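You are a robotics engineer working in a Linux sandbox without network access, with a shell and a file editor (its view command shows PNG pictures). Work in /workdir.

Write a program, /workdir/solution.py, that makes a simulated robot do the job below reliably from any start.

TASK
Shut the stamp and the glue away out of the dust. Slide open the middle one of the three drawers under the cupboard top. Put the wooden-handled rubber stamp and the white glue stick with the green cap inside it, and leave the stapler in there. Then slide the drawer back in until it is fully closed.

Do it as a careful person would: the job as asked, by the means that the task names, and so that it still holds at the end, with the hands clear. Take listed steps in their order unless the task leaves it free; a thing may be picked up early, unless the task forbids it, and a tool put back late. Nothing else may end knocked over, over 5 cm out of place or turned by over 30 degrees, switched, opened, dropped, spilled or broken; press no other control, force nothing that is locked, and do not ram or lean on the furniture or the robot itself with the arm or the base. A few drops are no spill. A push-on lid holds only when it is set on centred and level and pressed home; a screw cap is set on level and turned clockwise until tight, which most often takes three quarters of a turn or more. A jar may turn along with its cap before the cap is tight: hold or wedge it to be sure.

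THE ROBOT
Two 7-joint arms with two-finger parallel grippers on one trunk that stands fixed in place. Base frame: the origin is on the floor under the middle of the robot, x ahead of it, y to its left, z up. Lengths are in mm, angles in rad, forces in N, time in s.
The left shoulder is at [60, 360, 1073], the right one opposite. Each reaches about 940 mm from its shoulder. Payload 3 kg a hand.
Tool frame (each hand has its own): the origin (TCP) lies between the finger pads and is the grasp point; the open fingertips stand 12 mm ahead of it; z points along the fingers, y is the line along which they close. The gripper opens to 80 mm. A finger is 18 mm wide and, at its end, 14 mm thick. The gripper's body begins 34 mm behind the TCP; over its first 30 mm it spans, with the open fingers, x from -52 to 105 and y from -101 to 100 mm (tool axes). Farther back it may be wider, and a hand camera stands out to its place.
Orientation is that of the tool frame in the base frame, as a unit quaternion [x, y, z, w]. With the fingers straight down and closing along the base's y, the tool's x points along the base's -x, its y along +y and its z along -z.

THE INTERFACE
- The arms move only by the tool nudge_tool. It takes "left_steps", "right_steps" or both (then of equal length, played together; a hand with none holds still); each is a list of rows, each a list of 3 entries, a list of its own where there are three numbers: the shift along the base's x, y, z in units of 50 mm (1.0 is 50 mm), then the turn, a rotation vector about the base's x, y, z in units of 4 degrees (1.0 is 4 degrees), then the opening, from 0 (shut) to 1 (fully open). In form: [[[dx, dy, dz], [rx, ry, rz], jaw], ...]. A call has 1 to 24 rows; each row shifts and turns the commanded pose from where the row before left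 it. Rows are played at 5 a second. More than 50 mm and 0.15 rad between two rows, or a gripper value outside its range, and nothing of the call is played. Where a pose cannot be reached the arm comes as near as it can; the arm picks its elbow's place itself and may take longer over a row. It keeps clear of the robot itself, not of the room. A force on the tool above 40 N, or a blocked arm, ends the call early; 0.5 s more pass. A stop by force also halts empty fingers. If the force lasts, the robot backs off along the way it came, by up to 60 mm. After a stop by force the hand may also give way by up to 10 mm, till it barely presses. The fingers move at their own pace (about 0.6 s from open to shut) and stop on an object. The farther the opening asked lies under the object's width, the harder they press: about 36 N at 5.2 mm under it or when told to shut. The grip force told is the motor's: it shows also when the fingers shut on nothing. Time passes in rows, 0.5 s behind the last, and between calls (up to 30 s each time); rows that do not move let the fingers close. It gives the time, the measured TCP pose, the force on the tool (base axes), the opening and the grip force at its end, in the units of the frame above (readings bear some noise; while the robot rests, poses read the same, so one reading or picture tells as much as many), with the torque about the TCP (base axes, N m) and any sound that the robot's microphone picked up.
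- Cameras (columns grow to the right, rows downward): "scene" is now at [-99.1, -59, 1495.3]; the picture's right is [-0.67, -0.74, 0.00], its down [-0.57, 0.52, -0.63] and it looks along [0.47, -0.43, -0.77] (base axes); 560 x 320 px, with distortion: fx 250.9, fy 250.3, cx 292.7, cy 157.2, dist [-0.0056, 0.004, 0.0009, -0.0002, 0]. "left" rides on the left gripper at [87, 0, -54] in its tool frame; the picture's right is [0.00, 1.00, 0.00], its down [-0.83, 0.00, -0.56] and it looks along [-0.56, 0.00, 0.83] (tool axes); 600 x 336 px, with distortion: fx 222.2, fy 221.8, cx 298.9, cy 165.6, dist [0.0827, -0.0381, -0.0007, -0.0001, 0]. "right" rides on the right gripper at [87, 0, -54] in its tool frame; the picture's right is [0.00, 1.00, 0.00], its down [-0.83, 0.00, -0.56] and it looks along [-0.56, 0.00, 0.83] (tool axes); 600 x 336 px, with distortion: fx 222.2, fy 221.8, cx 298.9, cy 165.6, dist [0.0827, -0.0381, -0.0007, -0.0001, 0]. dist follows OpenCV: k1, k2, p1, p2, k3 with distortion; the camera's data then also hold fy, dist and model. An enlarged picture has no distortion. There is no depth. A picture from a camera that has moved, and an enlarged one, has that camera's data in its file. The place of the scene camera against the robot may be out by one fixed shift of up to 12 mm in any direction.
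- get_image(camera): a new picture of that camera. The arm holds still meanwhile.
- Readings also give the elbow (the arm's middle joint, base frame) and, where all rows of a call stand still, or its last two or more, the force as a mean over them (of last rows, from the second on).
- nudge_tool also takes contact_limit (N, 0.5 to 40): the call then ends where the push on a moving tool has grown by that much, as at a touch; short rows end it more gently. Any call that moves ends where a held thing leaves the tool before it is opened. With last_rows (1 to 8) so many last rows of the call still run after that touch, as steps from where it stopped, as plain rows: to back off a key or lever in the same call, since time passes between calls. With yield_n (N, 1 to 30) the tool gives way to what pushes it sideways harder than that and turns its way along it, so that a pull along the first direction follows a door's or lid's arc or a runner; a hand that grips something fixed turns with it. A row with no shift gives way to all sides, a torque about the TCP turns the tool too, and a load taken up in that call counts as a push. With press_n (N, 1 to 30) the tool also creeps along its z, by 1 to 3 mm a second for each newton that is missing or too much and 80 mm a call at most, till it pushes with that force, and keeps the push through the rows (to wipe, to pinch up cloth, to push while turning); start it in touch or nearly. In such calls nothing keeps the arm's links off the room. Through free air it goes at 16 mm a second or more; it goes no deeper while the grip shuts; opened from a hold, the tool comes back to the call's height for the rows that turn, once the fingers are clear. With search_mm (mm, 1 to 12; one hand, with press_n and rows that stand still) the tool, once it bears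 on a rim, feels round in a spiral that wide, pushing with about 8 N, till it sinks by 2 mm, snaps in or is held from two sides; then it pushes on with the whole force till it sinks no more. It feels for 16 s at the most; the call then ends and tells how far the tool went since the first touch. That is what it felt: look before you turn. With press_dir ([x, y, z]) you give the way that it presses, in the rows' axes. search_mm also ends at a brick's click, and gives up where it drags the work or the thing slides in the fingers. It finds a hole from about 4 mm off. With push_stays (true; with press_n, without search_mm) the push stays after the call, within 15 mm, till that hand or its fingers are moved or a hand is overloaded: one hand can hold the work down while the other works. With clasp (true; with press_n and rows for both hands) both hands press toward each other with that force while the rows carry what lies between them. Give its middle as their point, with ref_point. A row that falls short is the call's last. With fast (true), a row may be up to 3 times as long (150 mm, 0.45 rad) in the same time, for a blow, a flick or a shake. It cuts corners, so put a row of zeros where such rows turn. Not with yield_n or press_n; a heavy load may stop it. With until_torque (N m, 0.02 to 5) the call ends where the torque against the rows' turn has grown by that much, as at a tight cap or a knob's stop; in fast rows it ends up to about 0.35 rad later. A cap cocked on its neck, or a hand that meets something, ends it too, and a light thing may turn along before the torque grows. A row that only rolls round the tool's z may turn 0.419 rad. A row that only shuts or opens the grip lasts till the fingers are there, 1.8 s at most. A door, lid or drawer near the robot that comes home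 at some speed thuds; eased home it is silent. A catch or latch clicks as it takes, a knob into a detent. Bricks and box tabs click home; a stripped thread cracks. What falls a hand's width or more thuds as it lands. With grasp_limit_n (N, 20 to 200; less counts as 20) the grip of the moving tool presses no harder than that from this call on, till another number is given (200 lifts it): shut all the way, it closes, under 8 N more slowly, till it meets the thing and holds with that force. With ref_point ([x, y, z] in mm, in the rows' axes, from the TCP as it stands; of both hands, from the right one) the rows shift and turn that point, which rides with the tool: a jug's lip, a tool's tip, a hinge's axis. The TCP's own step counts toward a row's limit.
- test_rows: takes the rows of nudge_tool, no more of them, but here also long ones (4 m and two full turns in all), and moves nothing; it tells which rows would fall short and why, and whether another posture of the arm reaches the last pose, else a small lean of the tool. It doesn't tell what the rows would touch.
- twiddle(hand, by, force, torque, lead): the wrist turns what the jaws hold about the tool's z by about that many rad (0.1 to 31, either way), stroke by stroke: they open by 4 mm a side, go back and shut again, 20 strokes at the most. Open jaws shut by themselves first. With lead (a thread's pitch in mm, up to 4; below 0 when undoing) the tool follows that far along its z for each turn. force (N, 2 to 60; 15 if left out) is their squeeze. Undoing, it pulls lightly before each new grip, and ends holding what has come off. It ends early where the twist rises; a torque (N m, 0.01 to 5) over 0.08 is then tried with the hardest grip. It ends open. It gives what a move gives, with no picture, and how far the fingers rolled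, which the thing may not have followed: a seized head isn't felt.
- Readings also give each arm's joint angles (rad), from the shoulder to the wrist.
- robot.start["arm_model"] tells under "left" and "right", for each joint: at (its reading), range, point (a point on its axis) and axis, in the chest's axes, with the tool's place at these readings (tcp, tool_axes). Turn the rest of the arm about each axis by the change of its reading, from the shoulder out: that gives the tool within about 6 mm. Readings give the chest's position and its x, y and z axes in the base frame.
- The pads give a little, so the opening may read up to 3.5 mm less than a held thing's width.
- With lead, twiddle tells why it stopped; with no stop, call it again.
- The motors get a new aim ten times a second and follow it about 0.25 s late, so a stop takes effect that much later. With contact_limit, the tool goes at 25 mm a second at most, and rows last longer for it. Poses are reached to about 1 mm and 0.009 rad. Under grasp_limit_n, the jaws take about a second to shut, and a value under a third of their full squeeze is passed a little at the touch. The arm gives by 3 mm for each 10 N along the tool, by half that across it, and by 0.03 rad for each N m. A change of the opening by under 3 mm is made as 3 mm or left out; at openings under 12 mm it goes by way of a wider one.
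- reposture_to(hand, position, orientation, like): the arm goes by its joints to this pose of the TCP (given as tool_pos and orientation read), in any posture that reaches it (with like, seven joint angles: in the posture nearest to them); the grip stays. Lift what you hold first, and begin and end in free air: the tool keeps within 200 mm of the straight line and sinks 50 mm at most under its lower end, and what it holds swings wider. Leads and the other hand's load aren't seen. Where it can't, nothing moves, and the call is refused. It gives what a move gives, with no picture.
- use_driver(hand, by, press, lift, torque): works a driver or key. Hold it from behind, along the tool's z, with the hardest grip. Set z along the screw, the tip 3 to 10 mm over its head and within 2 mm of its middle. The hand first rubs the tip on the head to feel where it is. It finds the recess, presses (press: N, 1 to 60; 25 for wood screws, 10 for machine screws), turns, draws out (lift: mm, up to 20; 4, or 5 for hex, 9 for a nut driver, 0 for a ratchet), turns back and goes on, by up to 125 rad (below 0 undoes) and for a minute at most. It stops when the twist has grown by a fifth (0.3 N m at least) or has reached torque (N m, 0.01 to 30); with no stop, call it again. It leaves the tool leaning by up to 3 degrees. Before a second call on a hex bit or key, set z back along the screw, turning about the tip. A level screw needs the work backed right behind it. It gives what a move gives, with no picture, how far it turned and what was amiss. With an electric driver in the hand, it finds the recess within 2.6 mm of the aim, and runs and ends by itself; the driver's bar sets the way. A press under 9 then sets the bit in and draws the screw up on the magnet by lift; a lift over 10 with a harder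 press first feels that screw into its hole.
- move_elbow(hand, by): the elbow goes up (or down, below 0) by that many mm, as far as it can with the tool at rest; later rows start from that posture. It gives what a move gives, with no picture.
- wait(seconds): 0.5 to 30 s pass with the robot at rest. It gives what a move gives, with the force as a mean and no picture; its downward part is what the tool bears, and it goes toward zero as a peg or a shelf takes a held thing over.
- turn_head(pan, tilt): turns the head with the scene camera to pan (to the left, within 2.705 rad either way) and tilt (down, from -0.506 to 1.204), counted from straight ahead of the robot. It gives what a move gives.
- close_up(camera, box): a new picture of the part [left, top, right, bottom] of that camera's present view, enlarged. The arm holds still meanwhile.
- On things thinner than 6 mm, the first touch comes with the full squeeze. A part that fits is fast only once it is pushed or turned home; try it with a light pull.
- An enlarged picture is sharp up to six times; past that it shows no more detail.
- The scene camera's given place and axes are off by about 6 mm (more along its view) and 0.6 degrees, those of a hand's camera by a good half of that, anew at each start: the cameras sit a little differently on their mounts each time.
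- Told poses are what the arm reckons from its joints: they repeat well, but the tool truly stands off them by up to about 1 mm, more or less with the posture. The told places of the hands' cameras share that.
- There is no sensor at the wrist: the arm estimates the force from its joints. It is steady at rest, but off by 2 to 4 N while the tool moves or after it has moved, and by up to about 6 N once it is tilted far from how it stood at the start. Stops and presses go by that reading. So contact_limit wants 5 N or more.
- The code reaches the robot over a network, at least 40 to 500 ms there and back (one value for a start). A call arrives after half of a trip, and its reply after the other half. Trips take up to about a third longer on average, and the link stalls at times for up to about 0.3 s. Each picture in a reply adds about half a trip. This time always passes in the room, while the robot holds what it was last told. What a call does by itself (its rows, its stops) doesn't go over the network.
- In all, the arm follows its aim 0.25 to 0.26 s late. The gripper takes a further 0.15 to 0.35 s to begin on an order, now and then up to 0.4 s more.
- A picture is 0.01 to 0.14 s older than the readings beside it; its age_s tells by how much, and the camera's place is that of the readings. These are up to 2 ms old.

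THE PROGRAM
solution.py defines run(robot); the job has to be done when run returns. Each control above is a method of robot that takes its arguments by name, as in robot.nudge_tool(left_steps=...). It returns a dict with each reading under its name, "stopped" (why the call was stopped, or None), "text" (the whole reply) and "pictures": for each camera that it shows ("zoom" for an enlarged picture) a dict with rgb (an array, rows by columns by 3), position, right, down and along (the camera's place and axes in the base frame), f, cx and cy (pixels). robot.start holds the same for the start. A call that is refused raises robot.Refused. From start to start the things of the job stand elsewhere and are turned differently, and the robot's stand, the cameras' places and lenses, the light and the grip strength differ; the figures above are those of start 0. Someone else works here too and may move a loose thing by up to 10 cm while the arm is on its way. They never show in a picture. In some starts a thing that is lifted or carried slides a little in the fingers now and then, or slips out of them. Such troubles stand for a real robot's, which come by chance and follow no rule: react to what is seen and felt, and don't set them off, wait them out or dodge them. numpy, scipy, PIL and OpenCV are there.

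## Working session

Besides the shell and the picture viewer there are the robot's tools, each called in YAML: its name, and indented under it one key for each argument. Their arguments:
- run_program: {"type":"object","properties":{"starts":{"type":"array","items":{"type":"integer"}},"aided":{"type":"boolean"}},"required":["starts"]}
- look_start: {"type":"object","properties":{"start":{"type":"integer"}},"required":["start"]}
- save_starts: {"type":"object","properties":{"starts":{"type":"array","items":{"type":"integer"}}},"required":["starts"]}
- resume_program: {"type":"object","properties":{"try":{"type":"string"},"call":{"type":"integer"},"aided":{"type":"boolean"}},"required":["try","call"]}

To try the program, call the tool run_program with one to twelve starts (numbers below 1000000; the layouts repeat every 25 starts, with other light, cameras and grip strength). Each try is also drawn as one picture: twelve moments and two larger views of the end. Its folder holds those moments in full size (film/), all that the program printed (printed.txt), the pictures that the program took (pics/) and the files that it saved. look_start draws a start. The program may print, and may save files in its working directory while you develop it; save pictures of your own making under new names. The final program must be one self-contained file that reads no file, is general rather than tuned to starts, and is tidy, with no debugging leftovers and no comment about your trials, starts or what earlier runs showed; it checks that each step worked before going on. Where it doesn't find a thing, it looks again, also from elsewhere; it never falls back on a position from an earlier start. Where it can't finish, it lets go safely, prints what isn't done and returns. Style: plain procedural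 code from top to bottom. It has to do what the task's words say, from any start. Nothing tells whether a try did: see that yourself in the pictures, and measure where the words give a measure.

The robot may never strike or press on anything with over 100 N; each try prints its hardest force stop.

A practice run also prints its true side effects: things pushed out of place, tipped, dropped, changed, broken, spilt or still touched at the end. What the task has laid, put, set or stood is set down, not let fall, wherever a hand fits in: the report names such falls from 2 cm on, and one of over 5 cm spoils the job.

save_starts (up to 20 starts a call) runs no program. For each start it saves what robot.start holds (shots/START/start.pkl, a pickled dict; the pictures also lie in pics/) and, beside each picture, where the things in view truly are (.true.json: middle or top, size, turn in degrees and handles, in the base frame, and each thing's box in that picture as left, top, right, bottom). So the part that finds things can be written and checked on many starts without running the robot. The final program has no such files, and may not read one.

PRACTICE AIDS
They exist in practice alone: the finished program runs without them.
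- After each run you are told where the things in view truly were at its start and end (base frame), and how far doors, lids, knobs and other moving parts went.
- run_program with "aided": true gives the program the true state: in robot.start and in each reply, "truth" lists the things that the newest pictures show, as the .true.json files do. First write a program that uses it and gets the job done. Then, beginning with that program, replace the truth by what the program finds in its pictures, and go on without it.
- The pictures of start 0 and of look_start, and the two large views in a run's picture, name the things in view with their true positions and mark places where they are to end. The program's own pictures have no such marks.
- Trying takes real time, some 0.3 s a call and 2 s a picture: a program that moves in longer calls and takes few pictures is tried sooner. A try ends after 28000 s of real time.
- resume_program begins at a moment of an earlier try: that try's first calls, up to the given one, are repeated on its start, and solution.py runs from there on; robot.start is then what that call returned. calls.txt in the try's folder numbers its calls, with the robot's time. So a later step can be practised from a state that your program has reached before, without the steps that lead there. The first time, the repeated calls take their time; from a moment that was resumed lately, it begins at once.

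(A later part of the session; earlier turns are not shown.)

run_program:
  starts: [20,21,22,23,24]

```text
start 20: the program ran to its end; ended at 319 s after 127 calls; force stops 0; side effects: none; picture: runs/031_start20/film.png
truly, at the start (base frame, mm): middle cupboard drawer middle [711.0, -195.0, 685.0], slid to 0.0 (shut 0.0, open 290.0); rubber stamp middle [893.0, -72.0, 839.0], turned -101.0 degrees; glue stick middle [817.0, -297.0, 848.0], turned -28.0 degrees; parcel scale tare button middle [564.0, -25.0, 819.0], slid to -0.0 (shut 0.0, open 2.0); tape dispenser middle [640.0, -220.0, 836.0], turned -90.0 degrees; parcel scale middle [650.0, 30.0, 809.0], turned -90.0 degrees; desk lamp middle [781.0, -450.0, 1028.0], turned -90.0 degrees; right cupboard drawer middle [708.0, -429.0, 685.0], slid to 0.0 (shut 0.0, open 290.0); desk lamp switch middle [853.0, -497.0, 822.0], slid to -0.0 (shut 0.0, open 2.0)
truly, at the end (base frame, mm): middle cupboard drawer middle [711.0, -195.0, 685.0], slid to 0.0 (shut 0.0, open 290.0); rubber stamp middle [719.0, -252.0, 688.0], turned -176.0 degrees; glue stick middle [704.0, -134.0, 697.0], turned 106.0 degrees; tape dispenser middle [640.0, -220.0, 836.0], turned -90.0 degrees; parcel scale tare button middle [564.0, -25.0, 819.0], slid to -0.0 (shut 0.0, open 2.0); parcel scale middle [650.0, 30.0, 809.0], turned -90.0 degrees
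truly, parts that move: middle cupboard drawer slides from 0 (shut) to 290 (open) mm: 0 at the start, 0 to 278.7 on the way, 0 at the end; parcel scale tare button slides from 0 (shut) to 2 (open) mm: -0 at the start, -0 to -0 on the way, -0 at the end; right cupboard drawer slides from 0 (shut) to 290 (open) mm: 0 at the start, 0 to 0 on the way, 0 at the end; desk lamp switch slides from 0 (shut) to 2 (open) mm: -0 at the start, -0 to -0 on the way, -0 at the end; left cupboard drawer slides from 0 (shut) to 290 (open) mm: 0 at the start, 0 to 0 on the way, 0 at the end; left cupboard door turns from 0 (shut) to 90 (open) degrees: 0 at the start, 0 to 0 on the way, 0 at the end; right cupboard door turns from 0 (shut) to 90 (open) degrees: 0 at the start, 0 to 0 on the way, 0 at the end; stapler arm turns from 0 (shut) to 9 (open) degrees: -0 at the start, -0 to -0 on the way, -0 at the end

start 21: the program ran to its end; ended at 333 s after 151 calls; force stops 0; side effects: none; picture: runs/031_start21/film.png
truly, at the start (base frame, mm): middle cupboard drawer middle [711.0, -245.0, 685.0], slid to 0.0 (shut 0.0, open 290.0); rubber stamp middle [899.0, -81.0, 839.0], turned 58.0 degrees; glue stick middle [706.0, -317.0, 848.0], turned 29.0 degrees; parcel scale tare button middle [604.0, -118.0, 819.0], slid to -0.0 (shut 0.0, open 2.0); parcel scale middle [690.0, -63.0, 809.0], turned -90.0 degrees; tape dispenser middle [640.0, -270.0, 836.0], turned -90.0 degrees; left cupboard drawer middle [709.0, -12.0, 685.0], slid to 0.0 (shut 0.0, open 290.0); desk lamp middle [781.0, -500.0, 1028.0], turned -90.0 degrees
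truly, at the end (base frame, mm): middle cupboard drawer middle [711.0, -245.0, 685.0], slid to 0.0 (shut 0.0, open 290.0); rubber stamp middle [692.0, -184.0, 688.0], turned 163.0 degrees; glue stick middle [703.0, -304.0, 697.0], turned 111.0 degrees; parcel scale tare button middle [604.0, -118.0, 819.0], slid to -0.0 (shut 0.0, open 2.0); tape dispenser middle [640.0, -270.0, 836.0], turned -90.0 degrees; parcel scale middle [690.0, -63.0, 809.0], turned -90.0 degrees
truly, parts that move: middle cupboard drawer slides from 0 (shut) to 290 (open) mm: 0 at the start, 0 to 276.7 on the way, 0 at the end; parcel scale tare button slides from 0 (shut) to 2 (open) mm: -0 at the start, -0 to -0 on the way, -0 at the end; left cupboard drawer slides from 0 (shut) to 290 (open) mm: 0 at the start, 0 to 0 on the way, 0 at the end; right cupboard drawer slides from 0 (shut) to 290 (open) mm: 0 at the start, 0 to 0 on the way, 0 at the end; left cupboard door turns from 0 (shut) to 90 (open) degrees: 0 at the start, 0 to 0 on the way, 0 at the end; right cupboard door turns from 0 (shut) to 90 (open) degrees: 0 at the start, 0 to 0 on the way, 0 at the end; stapler arm turns from 0 (shut) to 9 (open) degrees: -0 at the start, -0 to -0 on the way, -0 at the end; desk lamp switch slides from 0 (shut) to 2 (open) mm: -0 at the start, -0 to -0 on the way, -0 at the end

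start 22: the program ran to its end; ended at 341 s after 127 calls; force stops 0; side effects: none; picture: runs/031_start22/film.png
truly, at the start (base frame, mm): middle cupboard drawer middle [711.0, -245.0, 685.0], slid to 0.0 (shut 0.0, open 290.0); rubber stamp middle [715.0, -356.0, 839.0], turned 174.0 degrees; glue stick middle [629.0, -137.0, 848.0], turned -9.0 degrees; parcel scale tare button middle [547.0, -75.0, 819.0], slid to -0.0 (shut 0.0, open 2.0); parcel scale middle [633.0, -20.0, 809.0], turned -90.0 degrees; tape dispenser middle [640.0, -270.0, 836.0], turned -90.0 degrees; left cupboard drawer middle [709.0, -12.0, 685.0], slid to 0.0 (shut 0.0, open 290.0); desk lamp middle [781.0, -500.0, 1028.0], turned -90.0 degrees
truly, at the end (base frame, mm): middle cupboard drawer middle [711.0, -245.0, 685.0], slid to 0.0 (shut 0.0, open 290.0); rubber stamp middle [701.0, -186.0, 688.0], turned -21.0 degrees; glue stick middle [704.0, -303.0, 697.0], turned -9.0 degrees; parcel scale tare button middle [547.0, -75.0, 819.0], slid to -0.0 (shut 0.0, open 2.0); tape dispenser middle [640.0, -270.0, 836.0], turned -90.0 degrees; parcel scale middle [633.0, -20.0, 809.0], turned -90.0 degrees
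truly, parts that move: middle cupboard drawer slides from 0 (shut) to 290 (open) mm: 0 at the start, 0 to 276.9 on the way, 0 at the end; parcel scale tare button slides from 0 (shut) to 2 (open) mm: -0 at the start, -0 to -0 on the way, -0 at the end; left cupboard drawer slides from 0 (shut) to 290 (open) mm: 0 at the start, 0 to 0 on the way, 0 at the end; right cupboard drawer slides from 0 (shut) to 290 (open) mm: 0 at the start, 0 to 0 on the way, 0 at the end; left cupboard door turns from 0 (shut) to 90 (open) degrees: 0 at the start, 0 to 0 on the way, 0 at the end; right cupboard door turns from 0 (shut) to 90 (open) degrees: 0 at the start, 0 to 0 on the way, 0 at the end; stapler arm turns from 0 (shut) to 9 (open) degrees: -0 at the start, -0 to -0 on the way, -0 at the end; desk lamp switch slides from 0 (shut) to 2 (open) mm: -0 at the start, -0 to -0 on the way, -0 at the end

start 23: the program ran to its end; ended at 284 s after 129 calls; force stops 0; side effects: none; picture: runs/031_start23/film.png
truly, at the start (base frame, mm): middle cupboard drawer middle [811.0, -195.0, 685.0], slid to 0.0 (shut 0.0, open 290.0); rubber stamp middle [802.0, -65.0, 839.0], turned -154.0 degrees; glue stick middle [772.0, -335.0, 848.0], turned -26.0 degrees; tape dispenser middle [740.0, -220.0, 836.0], turned -90.0 degrees; parcel scale tare button middle [704.0, 6.0, 819.0], slid to -0.0 (shut 0.0, open 2.0)
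truly, at the end (base frame, mm): middle cupboard drawer middle [811.0, -195.0, 685.0], slid to 0.1 (shut 0.0, open 290.0); rubber stamp middle [807.0, -252.0, 688.0], turned 176.0 degrees; glue stick middle [819.0, -136.0, 697.0], turned 138.0 degrees; tape dispenser middle [740.0, -220.0, 836.0], turned -90.0 degrees; parcel scale tare button middle [704.0, 6.0, 819.0], slid to -0.0 (shut 0.0, open 2.0)
truly, parts that move: middle cupboard drawer slides from 0 (shut) to 290 (open) mm: 0 at the start, 0 to 278.3 on the way, 0.1 at the end; parcel scale tare button slides from 0 (shut) to 2 (open) mm: -0 at the start, -0 to -0 on the way, -0 at the end; left cupboard drawer slides from 0 (shut) to 290 (open) mm: 0 at the start, 0 to 0 on the way, 0 at the end; right cupboard drawer slides from 0 (shut) to 290 (open) mm: 0 at the start, 0 to 0 on the way, 0 at the end; left cupboard door turns from 0 (shut) to 90 (open) degrees: 0 at the start, 0 to 0 on the way, 0 at the end; right cupboard door turns from 0 (shut) to 90 (open) degrees: 0 at the start, 0 to 0 on the way, 0 at the end; stapler arm turns from 0 (shut) to 9 (open) degrees: -0 at the start, -0 to -0 on the way, -0 at the end; desk lamp switch slides from 0 (shut) to 2 (open) mm: -0 at the start, -0 to -0 on the way, -0 at the end

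start 24: the program ran to its end; ended at 55 s after 24 calls; force stops 0; side effects: none; picture: runs/031_start24/film.png
truly, at the start (base frame, mm): middle cupboard drawer middle [661.0, -195.0, 685.0], slid to 0.0 (shut 0.0, open 290.0); rubber stamp middle [799.0, -157.0, 839.0], turned -101.0 degrees; glue stick middle [717.0, -255.0, 848.0], turned 71.0 degrees; parcel scale tare button middle [514.0, -25.0, 819.0], slid to -0.0 (shut 0.0, open 2.0); parcel scale middle [600.0, 30.0, 809.0], turned -90.0 degrees; tape dispenser middle [590.0, -220.0, 836.0], turned -90.0 degrees; desk lamp middle [731.0, -450.0, 1028.0], turned -90.0 degrees; left cupboard drawer middle [659.0, 38.0, 685.0], slid to 0.0 (shut 0.0, open 290.0); ink pad middle [850.0, 80.0, 807.0], turned -90.0 degrees; desk lamp switch middle [803.0, -497.0, 822.0], slid to -0.0 (shut 0.0, open 2.0); owl pouch middle [677.0, 336.0, 759.0], its own corners [[564.0, 418.0, 762.0], [559.0, 272.0, 766.0], [599.0, 247.0, 761.0], [864.0, 331.0, 762.0]], 98% lying open; right cupboard drawer middle [658.0, -429.0, 685.0], slid to 0.0 (shut 0.0, open 290.0)
truly, at the end (base frame, mm): middle cupboard drawer middle [582.0, -195.0, 685.0], slid to 78.8 (shut 0.0, open 290.0); rubber stamp middle [799.0, -157.0, 839.0], turned -101.0 degrees; glue stick middle [717.0, -255.0, 848.0], turned 71.0 degrees; parcel scale tare button middle [514.0, -25.0, 819.0], slid to -0.0 (shut 0.0, open 2.0); parcel scale middle [600.0, 30.0, 809.0], turned -90.0 degrees; owl pouch middle [677.0, 336.0, 759.0], its own corners [[564.0, 418.0, 762.0], [559.0, 272.0, 766.0], [599.0, 247.0, 761.0], [864.0, 331.0, 762.0]], 98% lying open
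truly, parts that move: middle cupboard drawer slides from 0 (shut) to 290 (open) mm: 0 at the start, 0 to 78.8 on the way, 78.8 at the end; parcel scale tare button slides from 0 (shut) to 2 (open) mm: -0 at the start, -0 to -0 on the way, -0 at the end; left cupboard drawer slides from 0 (shut) to 290 (open) mm: 0 at the start, 0 to 0 on the way, 0 at the end; desk lamp switch slides from 0 (shut) to 2 (open) mm: -0 at the start, -0 to -0 on the way, -0 at the end; right cupboard drawer slides from 0 (shut) to 290 (open) mm: 0 at the start, 0 to 0 on the way, 0 at the end; left cupboard door turns from 0 (shut) to 90 (open) degrees: 0 at the start, 0 to 0 on the way, 0 at the end; right cupboard door turns from 0 (shut) to 90 (open) degrees: 0 at the start, 0 to 0 on the way, 0 at the end
Stopped: the left hand cannot reach the drawer's front
Not done: the stamp was not seen in the drawer.
Not done: the glue was not seen in the drawer.
Not done: the drawer was not seen fully closed.
```

```bash
cd /workdir && wc -l src/*.py && cat src/10_model.py src/20_motion.py
```

```text
  287 src/10_model.py
  101 src/20_motion.py
  267 src/30_see.py
  117 src/35_look.py
  521 src/40_plan.py
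 1293 total
"""Open the middle drawer, put the rubber stamp and the glue stick into it, and shut it.

The right hand's camera finds the handles and the things. Ways among them are first tried on a
model of the arms, and each step is checked by the fingers' opening, by touch or by a new picture.

Lengths are in mm. A tool pose is (x, y, z, yaw, roll, tilt) with the angles in degrees: all zero
is fingers down, closing along y; tilt leans the hand about the line along which the fingers close.
A thing's place is (x, y, z of the middle of its foot, yaw, lean); lean is 0 standing and 90 lying.
"""
import cv2
import numpy as np
from scipy import ndimage
from scipy.spatial.transform import Rotation

# The cupboard. x and y count from the middle of the shut middle drawer's handle, z from the floor.
HANDLE_Z = 705
HANDLE_HALF = 48
DRAWER_PITCH = 231
TOP_Z = 800
SCALE_Z = 818
TOP_X = (26, 458)
TOP_HALF = 364
PANEL_X = (32, 50)
PANEL_Z = 771
WALL_Z = 747
INSIDE_X = 60
INSIDE_HALF = 99
FLOOR_Z = 649
OPEN_BY = 278
TURNING_POINT = (90, 30)   # over this point the hand has room to turn

# The two things: their width between the fingers, and how far from the foot they can be gripped, the
# surest first. A low grip leaves room for a slide, and the stamp then hangs by its knob.
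THINGS = ("stamp", "glue")
WIDTH = {"stamp": 30, "glue": 24}
GRIP_HEIGHTS = {"stamp": (49, 58, 66), "glue": (68, 76, 84)}
GRIP_Z = {"stamp": 58, "glue": 76}   # the middle of the knob and of the cap
SLIDE = 40   # how far a held thing may slide down in the fingers

# The right arm (the left one is its mirror image): link lengths, joint ranges, resting postures.
LINKS = [(0, 0, 0), (0, 0, -1), (0, 316, 1), (82.5, 0, 1), (-82.5, 384, -1), (0, 0, 1), (88, 0, 1)]
JOINT_SIGN = np.array([1, 1, 1, -1, 1, -1, 1])
JOINT_ZERO = np.array([0, 0, 0, 0, 0, np.pi, np.pi / 4])
JOINT_LOW = np.array([-2.862, -1.728, -1.8, 0.55, -2.862, -0.576, -3.648])
JOINT_HIGH = np.array([2.862, 1.728, 1.8, 3.037, 2.862, 3.124, 2.077])
SHOULDER = np.array([60, -360, 1073])
MIRROR = {"right": np.array([1, 1, 1, 1, 1, 1]), "left": np.array([1, -1, 1, -1, -1, 1])}
HOME = {"right": np.array([440.0, -220, 1060, 0, 0, 0]), "left": np.array([420.0, 140, 1060, 0, 0, 0])}
HOME_JOINTS = {"right": [0.25, -0.43, 0.1, 2.54, 0.05, 1.03, 0.3], "left": [0.4, -0.37, 0.14, 2.49, 0.06, 1.03, 0.5]}
PARK = {"right": np.array([380.0, -400, 1260, 0, 0, 0]), "left": np.array([340.0, 400, 1150, 0, 0, 0])}
FINGERS_DOWN = np.diag([-1.0, 1.0, -1.0])

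# Balls that cover an arm: link (7 is the tool frame), centre in that link's frame, radius.
BALLS = np.array(
    [(0, 0, 0, -170, 65), (0, 0, -20, -90, 65), (0, 0, -55, 0, 70), (1, 0, 0, 55, 70),
     (1, 0, -90, 10, 70), (1, 0, -170, 0, 68), (2, 10, 5, -80, 68), (2, 82, 45, 0, 70),
     (3, 0, 0, 45, 70), (3, -75, 80, 5, 68), (4, 0, 0, -230, 66), (4, 0, 25, -180, 62),
     (4, 0, 65, -125, 48), (4, 0, 83, -65, 48), (4, 0, 80, 0, 58), (4, 0, 30, 0, 58),
     (5, 0, 0, 0, 58), (5, 45, 15, 5, 58), (5, 88, 35, 0, 55), (5, 88, -10, 0, 54),
     (6, 0, 0, 70, 50), (6, 50, 50, 80, 32)]
    + [(7, 0, y, -49, 16) for y in range(-88, 89, 11)]
    + [(7, 0, y, -72, 23) for y in range(-80, 81, 20)]
    + [(7, 0, y, -92, 28) for y in range(-75, 76, 30)]
    + [(7, -41, 0, -55, 17), (7, -41, 0, -76, 17), (7, 92, 0, -66, 23), (7, 58, 0, -78, 14)], float)
BALL_LINK = BALLS[:, 0].astype(int)
NEAR = 60.0   # wider gaps than this are not measured
MIN_GAP = 4.0


class GiveUp(Exception):
    """The job cannot be carried on."""


# ---------------------------------------------------------------- arm model and clearance

def tool_axes(poses):
    """The tool's axes, as columns, for an array of poses."""
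    poses = np.asarray(poses, float)
    angles = poses[..., 3:].reshape(-1, 3) * [1, 1, -1]
    axes = Rotation.from_euler("ZXY", angles, degrees=True).as_matrix() @ FINGERS_DOWN
    return axes.reshape(poses.shape[:-1] + (3, 3))


def shifted(poses, x=0.0, y=0.0, z=0.0, back=0.0):
    """The poses moved along the base's axes, and drawn back along the fingers."""
    poses = np.array(poses, float)
    poses[..., :3] += np.array([x, y, z]) - back * tool_axes(poses)[..., 2]
    return poses


def link_frames(joints):
    """The frames of the right arm's seven links and of its tool, for an array of postures."""
    angles = joints * JOINT_SIGN + JOINT_ZERO
    frame = np.eye(4)
    frame[:3, 3] = SHOULDER
    frames = []
    for i, (offset, length, twist) in enumerate(LINKS):
        bend = np.array([[1, 0, 0, offset], [0, twist == 0, -twist, -length * twist],
                         [0, twist, twist == 0, length * (twist == 0)], [0, 0, 0, 1]], float)
        spin = np.zeros(angles.shape[:-1] + (4, 4))
        spin[..., 0, 0] = spin[..., 1, 1] = np.cos(angles[..., i])
        spin[..., 1, 0] = np.sin(angles[..., i])
        spin[..., 0, 1] = -spin[..., 1, 0]
        spin[..., 2, 2] = spin[..., 3, 3] = 1
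        frame = frame @ bend @ spin
        frames.append(frame)
    s = np.sqrt(0.5)
    frames.append(frame @ np.array([[-s, -s, 0, 0], [s, -s, 0, 0], [0, 0, 1, 207], [0, 0, 0, 1]]))
    return np.stack(frames, -3)


def steps_between(start, end, mm, degrees):
    """Poses on the straight way from start to end (without start), at most so far apart."""
    change = end - start
    count = max(np.linalg.norm(change[..., :3], axis=-1).max() / mm,
                np.linalg.norm(change[..., 3:], axis=-1).max() / degrees, 1)
    count = int(np.ceil(count - 1e-6))
    return [start + change * (i + 1) / count for i in range(count)]


def follow(hand, joints, poses):
    """Foresee the arm's postures along rows of poses: it takes the least joint motion.

    Returns the postures, and for each whether it is reached smoothly and off the joints' ends.
    """
    postures, reached = [], []
    for pose in poses:
        pose = pose * MIRROR[hand]
        axes, before = tool_axes(pose), joints
        for _ in range(4):
            frames = link_frames(joints)
            tool = frames[:, 7]
            turn = 0.5 * np.cross(tool[:, :3, :3], axes, axis=1).sum(2)
            error = np.hstack([(pose[:, :3] - tool[:, :3, 3]) / 1000, turn])
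            hinges = frames[:, :7, :3, 2] * JOINT_SIGN[:, None]
            levers = (tool[:, None, :3, 3] - frames[:, :7, :3, 3]) / 1000
            jacobian = np.concatenate([np.cross(hinges, levers), hinges], 2)
            square = jacobian.transpose(0, 2, 1) @ jacobian + 1e-5 * np.eye(6)
            joints = joints + np.clip((jacobian @ np.linalg.solve(square, error[..., None]))[..., 0], -0.5, 0.5)
        room = np.minimum(joints - JOINT_LOW, JOINT_HIGH - joints).min(1)
        room_before = np.minimum(before - JOINT_LOW, JOINT_HIGH - before).min(1)
        postures.append(joints)
        reached.append((np.abs(error).max(1) < 0.0015) & (np.abs(joints - before).max(1) < 0.45)
                       & ((room > 0.15) | (room > room_before - 0.01)))
    return np.stack(postures, 1), np.stack(reached, 1)


def arm_balls(hand, postures):
    """Where the arm's balls are, in the base frame."""
    frames = link_frames(postures)[..., BALL_LINK, :3, :]
    centres = np.einsum("...ij,...j->...i", frames[..., :3], BALLS[:, 1:4]) + frames[..., 3]
    return centres * MIRROR[hand][:3]


def box(x, y, z):
    """A solid from three ranges: centre, half sizes, yaw and the radius added round its outline."""
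    spans = np.array([x, y, z], float)
    return np.r_[spans.mean(1), np.abs(spans[:, 1] - spans[:, 0]) / 2, 0, 0]


def post(x, y, z, radius):
    """An upright cylinder as a solid."""
    return np.array([x, y, np.mean(z), 0, 0, (z[1] - z[0]) / 2, 0, radius], float)


def gaps(centres, radii, solids):
    """The least gap between balls (the last axis but one) and the solids, NEAR at the most."""
    points = centres.reshape(-1, 3).astype(np.float32)
    radii = np.broadcast_to(radii, centres.shape[:-1]).ravel()
    least = np.full(len(points), NEAR, np.float32)
    for solid in solids:
        reach = np.hypot(solid[3], solid[4]) + solid[7] if solid[6] else solid[3] + solid[7]
        close = np.flatnonzero((np.abs(points[:, 2] - solid[2]) < solid[5] + radii + NEAR)
                               & (np.abs(points[:, 0] - solid[0]) < reach + radii + NEAR))
        x, y, z = (points[close] - solid[:3]).T
        c, s = np.cos(np.radians(solid[6])), np.sin(np.radians(solid[6]))
        across = np.hypot(np.maximum(np.abs(c * x + s * y) - solid[3], 0),
                          np.maximum(np.abs(c * y - s * x) - solid[4], 0)) - solid[7]
        gap = np.hypot(np.maximum(across, 0), np.maximum(np.abs(z) - solid[5], 0)) - radii[close]
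        least[close] = np.minimum(least[close], gap)
    return least.reshape(centres.shape[:-1]).min(-1)


def finger_balls(opening):
    """Balls (x, y, z, radius) that cover both fingers, in the tool frame."""
    return np.array([(0, side * (opening / 2 + out), z, radius) for side in (-1, 1)
                     for out, z, radius in ((7, 4, 9), (8, -6, 9), (14, -18, 10), (18, -28, 10))], float)


def surroundings(job):
    """The walls round the cupboard with what hangs on them, the desk beside it, and the lamp."""
    solids = np.array([
        box((478, 900), (-2000, 2000), (0, 3000)),
        box((-2000, 900), (-900, -428), (0, 3000)),
        box((-1200, 80), (-500, -385), (985, 1025)),
        box((-270, 480), (410, 2000), (0, 800)),
        box((435, 480), (-45, 35), (840, 1030)),
        post(345, -255, (TOP_Z, 830), 88),
        box((330, 405), (-275, -235), (830, 1100)),
        box((170, 400), (-275, -235), (1070, 1240)),
        post(130, -255, (1100, 1190), 82),
        post(155, -255, (1190, 1258), 50)])
    solids[:, :2] += job["handle"]
    return list(solids)


def furniture(job):
    """The cupboard's top, its body and outer handles, and its surroundings."""
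    solids = np.array([
        box(TOP_X, (-TOP_HALF, TOP_HALF), (778, TOP_Z)),
        box((PANEL_X[0], TOP_X[1]), (-350, 350), (0, 778)),
        box((-5, 32), (-290, -172), (699, 711)),
        box((-5, 32), (172, 290), (699, 711))])
    solids[:, :2] += job["handle"]
    return list(solids) + surroundings(job)


def drawer_solids(job, pulled):
    """The middle drawer's front, and its walls, when it is pulled out so far."""
    solids = np.array([
        box(PANEL_X, (-116, 116), (635, PANEL_Z)),
        box((PANEL_X[1], INSIDE_X), (-113, 113), (635, WALL_Z)),
        box((INSIDE_X, 410), (INSIDE_HALF, 113), (635, WALL_Z)),
        box((INSIDE_X, 410), (-113, -INSIDE_HALF), (635, WALL_Z))])
    solids[:, :2] += job["handle"] - [pulled, 0]
    return list(solids)


SHAPE = {"glue": np.array([(0, 0, z, 13) for z in range(12, 86, 12)], float),
         "stamp": np.array([(x, y, 9, 10) for x in (-23, 0, 23) for y in (-8, 8)]
                           + [(0, 0, 38, 11), (0, 0, 62, 16)], float)}


def thing_balls(name, place):
    """Balls (x, y, z, radius) that cover a thing at a place."""
    centres = Rotation.from_euler("ZX", place[3:], degrees=True).apply(SHAPE[name][:, :3]) + place[:3]
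    return np.c_[centres, SHAPE[name][:, 3]]


def thing_solids(job, without=None):
    """The stamp and the glue, where they were last seen, as solids."""
    return [post(x, y, (z - r, z + r), r) for name, place in job["place"].items() if name != without
            for x, y, z, r in thing_balls(name, place)]


def all_solids(job, without=None):
    """Everything in the room that the arms have to keep clear of."""
    solids = furniture(job) + drawer_solids(job, job["pulled"]) + job["clutter"] + thing_solids(job, without)
    if job["stapler"] is not None:
        solids.append(job["stapler"] - np.eye(8)[0] * job["pulled"])
    return solids


def robot_solids(job, hand):
    """What of the robot itself an arm has to keep clear of: platform, mast, feet, the other arm."""
    other = "left" if hand == "right" else "right"
    solids = [box((-190, 163), (-497, 497), (0, 740)), post(-150, 0, (740, 1650), 70),
              box((-75, 135), (-440, -245), (740, 870)), box((-75, 135), (245, 440), (740, 870))]
    centres = arm_balls(other, np.array(job["state"][other + "_joint angles"]))
    keep = (BALL_LINK < 7) | (BALLS[:, 4] > 22)
    return solids + [post(x, y, (z - r, z + r), r + 15) for (x, y, z), r in zip(centres[keep], BALLS[keep, 4])]


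def foresee(job, hand, ways, solids, opening, joints=None, load=None):
    """Try ways (way, waypoint, pose) on the model, starting in the present or the given postures.

    load holds for each way the balls of a carried thing in the tool frame. Returns the least gap
    at each step of each way (below zero from where the way fails), and the postures at the ends.
    """
    ways = np.asarray(ways, float)
    if joints is None:
        joints = np.tile(job["state"][hand + "_joint angles"], (len(ways), 1))
    poses = [pose for i in range(ways.shape[1] - 1) for pose in steps_between(ways[:, i], ways[:, i + 1], 20, 7)]
    postures, reached = follow(hand, joints, poses)
    poses = np.stack(poses, 1)
    centres = arm_balls(hand, postures)
    moving, lower, outer = BALL_LINK > 1, BALL_LINK <= 1, BALLS[:, 4] * (BALL_LINK > 4) > 22
    gap = gaps(centres[:, :, moving], BALLS[moving, 4], solids + robot_solids(job, hand))
    spans = np.linalg.norm(centres[:, :, lower, None] - centres[:, :, None, outer], axis=-1)
    gap = np.minimum(gap, (spans - BALLS[lower, 4, None] - BALLS[outer, 4]).min((2, 3)))
    riding = np.tile(finger_balls(opening), (len(ways), 1, 1))
    if load is not None:
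        riding = np.concatenate([riding, load], 1)
    centres = poses[:, :, None, :3] + riding[:, None, :, :3] @ tool_axes(poses).swapaxes(-1, -2)
    gap = np.minimum(gap, gaps(centres, riding[:, None, :, 3], solids))
    return np.where(np.logical_and.accumulate(reached, 1), gap, -NEAR), postures[:, -1]


# ---------------------------------------------------------------- moving the arms

def take_reading(job, reply):
    """Keep the readings of a reply."""
    job["state"] = reply
    return reply


def measured_pose(job, hand, near):
    """The hand's pose as read, with its angles in the turn nearest to those of the pose near."""
    axes = Rotation.from_quat(job["state"][hand + "_orientation"]).as_matrix() @ FINGERS_DOWN
    angles = Rotation.from_matrix(axes).as_euler("ZXY", degrees=True) * [1, 1, -1]
    return np.r_[job["state"][hand + "_tool_pos"], near[3:] + (angles - near[3:] + 180) % 360 - 180]


def drive(job, hand, way, opening, mm=36, degrees=6, **limits):
    """Move through the waypoints, so many mm and degrees a row. True if nothing stopped the hand."""
    poses = [job["pose"][hand]]
    for target in way:
        poses += steps_between(poses[-1], np.asarray(target, float), mm, degrees)
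    poses = np.array(poses)
    axes = tool_axes(poses)
    turns = Rotation.from_matrix(axes[1:] @ axes[:-1].swapaxes(1, 2)).as_rotvec(degrees=True)
    rows = [[(shift / 50).tolist(), (turn / 4).tolist(), opening / 80]
            for shift, turn in zip(np.diff(poses[:, :3], axis=0), turns)]
    for first in range(0, len(rows), 24):
        reply = take_reading(job, job["robot"].nudge_tool(**{hand + "_steps": rows[first:first + 24]}, **limits))
        job["pose"][hand] = poses[min(first + 24, len(rows))]
        if reply["stopped"] or miss(job, hand) > 15:
            job["pose"][hand] = measured_pose(job, hand, poses[min(first + 12, len(rows))])
            return False
    return True


def miss(job, hand):
    """How far the hand stands from its commanded pose; a degree counts as a mm."""
    return np.linalg.norm(measured_pose(job, hand, job["pose"][hand]) - job["pose"][hand])


def go(job, hand, way, opening, **pace):
    """A move through free air, which has to succeed."""
    arrived = drive(job, hand, way, opening, **pace)
    if arrived and miss(job, hand) > 3.5:
        job["pose"][hand] = measured_pose(job, hand, job["pose"][hand])
        arrived = drive(job, hand, way[-1:], opening, **pace) and miss(job, hand) < 7
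    if not arrived:
        raise GiveUp(f"the {hand} hand did not get where it was sent ({job['state']['stopped']})")


def set_fingers(job, hand, opening, **limits):
    """Open or shut the fingers with the hand at rest, and return the opening that they read."""
    rows = [[[0, 0, 0], [0, 0, 0], opening / 80]] * 4
    reply = take_reading(job, job["robot"].nudge_tool(**{hand + "_steps": rows}, **limits))
    if reply["stopped"]:
        job["pose"][hand] = measured_pose(job, hand, job["pose"][hand])
    return reply[hand + "_opening"]


def from_here(job, hand, *waypoints):
    """Ways that begin at the hand's present pose; each waypoint is one pose, or one for each way."""
    return np.stack(np.broadcast_arrays(*map(np.atleast_2d, (job["pose"][hand],) + waypoints)), 1)


def travel(job, hand, goal):
    """Go to a pose in free air, straight or by a detour. False, without moving, if no way is clear."""
    here = job["pose"][hand]
    if np.abs(goal - here).max() < 1:
        return True
    halfway, home = (here + goal) / 2, np.r_[HOME[hand][:3], (here[3:] + goal[3:]) / 2]
    raised = [np.r_[pose[:2], max(pose[2], 1010), pose[3:]] for pose in (here, goal)]
    routes = [(halfway, halfway), raised, (shifted(here, back=60), home), (shifted(here, z=40), home)]
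    routes += [(first, np.r_[point, yaw, halfway[4], tilt]) for first in (shifted(here, z=5), raised[0])
               for point in (np.r_[job["handle"] + TURNING_POINT, 1000], raised[0][:3], home[:3])
               for yaw in (here[3], goal[3]) for tilt in (here[5], halfway[5], goal[5])]
    ways = from_here(job, hand, *np.swapaxes(routes, 0, 1), goal)
    gap, _ = foresee(job, hand, ways, all_solids(job), 80)
    spare = np.where(gap.min(1) > -NEAR, (gap - np.minimum(gap[:, :1], 0)).min(1), -NEAR)
    if spare.max() < 0:
        return False
    score = np.where(spare < 0, -np.inf, np.minimum(spare, 20) + gap.mean(1) / 20 - np.arange(len(ways)))
    go(job, hand, ways[score.argmax(), 1:], 80)
    return True


def settle_at_home(job, hand):
    """Go by the joints to an arm's home posture, with the elbow up."""
    take_reading(job, job["robot"].reposture_to(
        hand=hand, position=HOME[hand][:3].tolist(), orientation=[0, 1, 0, 0], like=HOME_JOINTS[hand]))
    job["pose"][hand] = HOME[hand]
    if miss(job, hand) > 7:
        job["pose"][hand] = measured_pose(job, hand, HOME[hand])
        raise GiveUp(f"the {hand} arm did not get to its home posture")


def go_home(job):
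    """Bring the right arm home; all its ways are planned from there."""
    if not travel(job, "right", HOME["right"]):
        here = job["pose"]["right"]
        drive(job, "right", [np.r_[here[:2], max(here[2], 1000), here[3:]]], 80)
    settle_at_home(job, "right")
```

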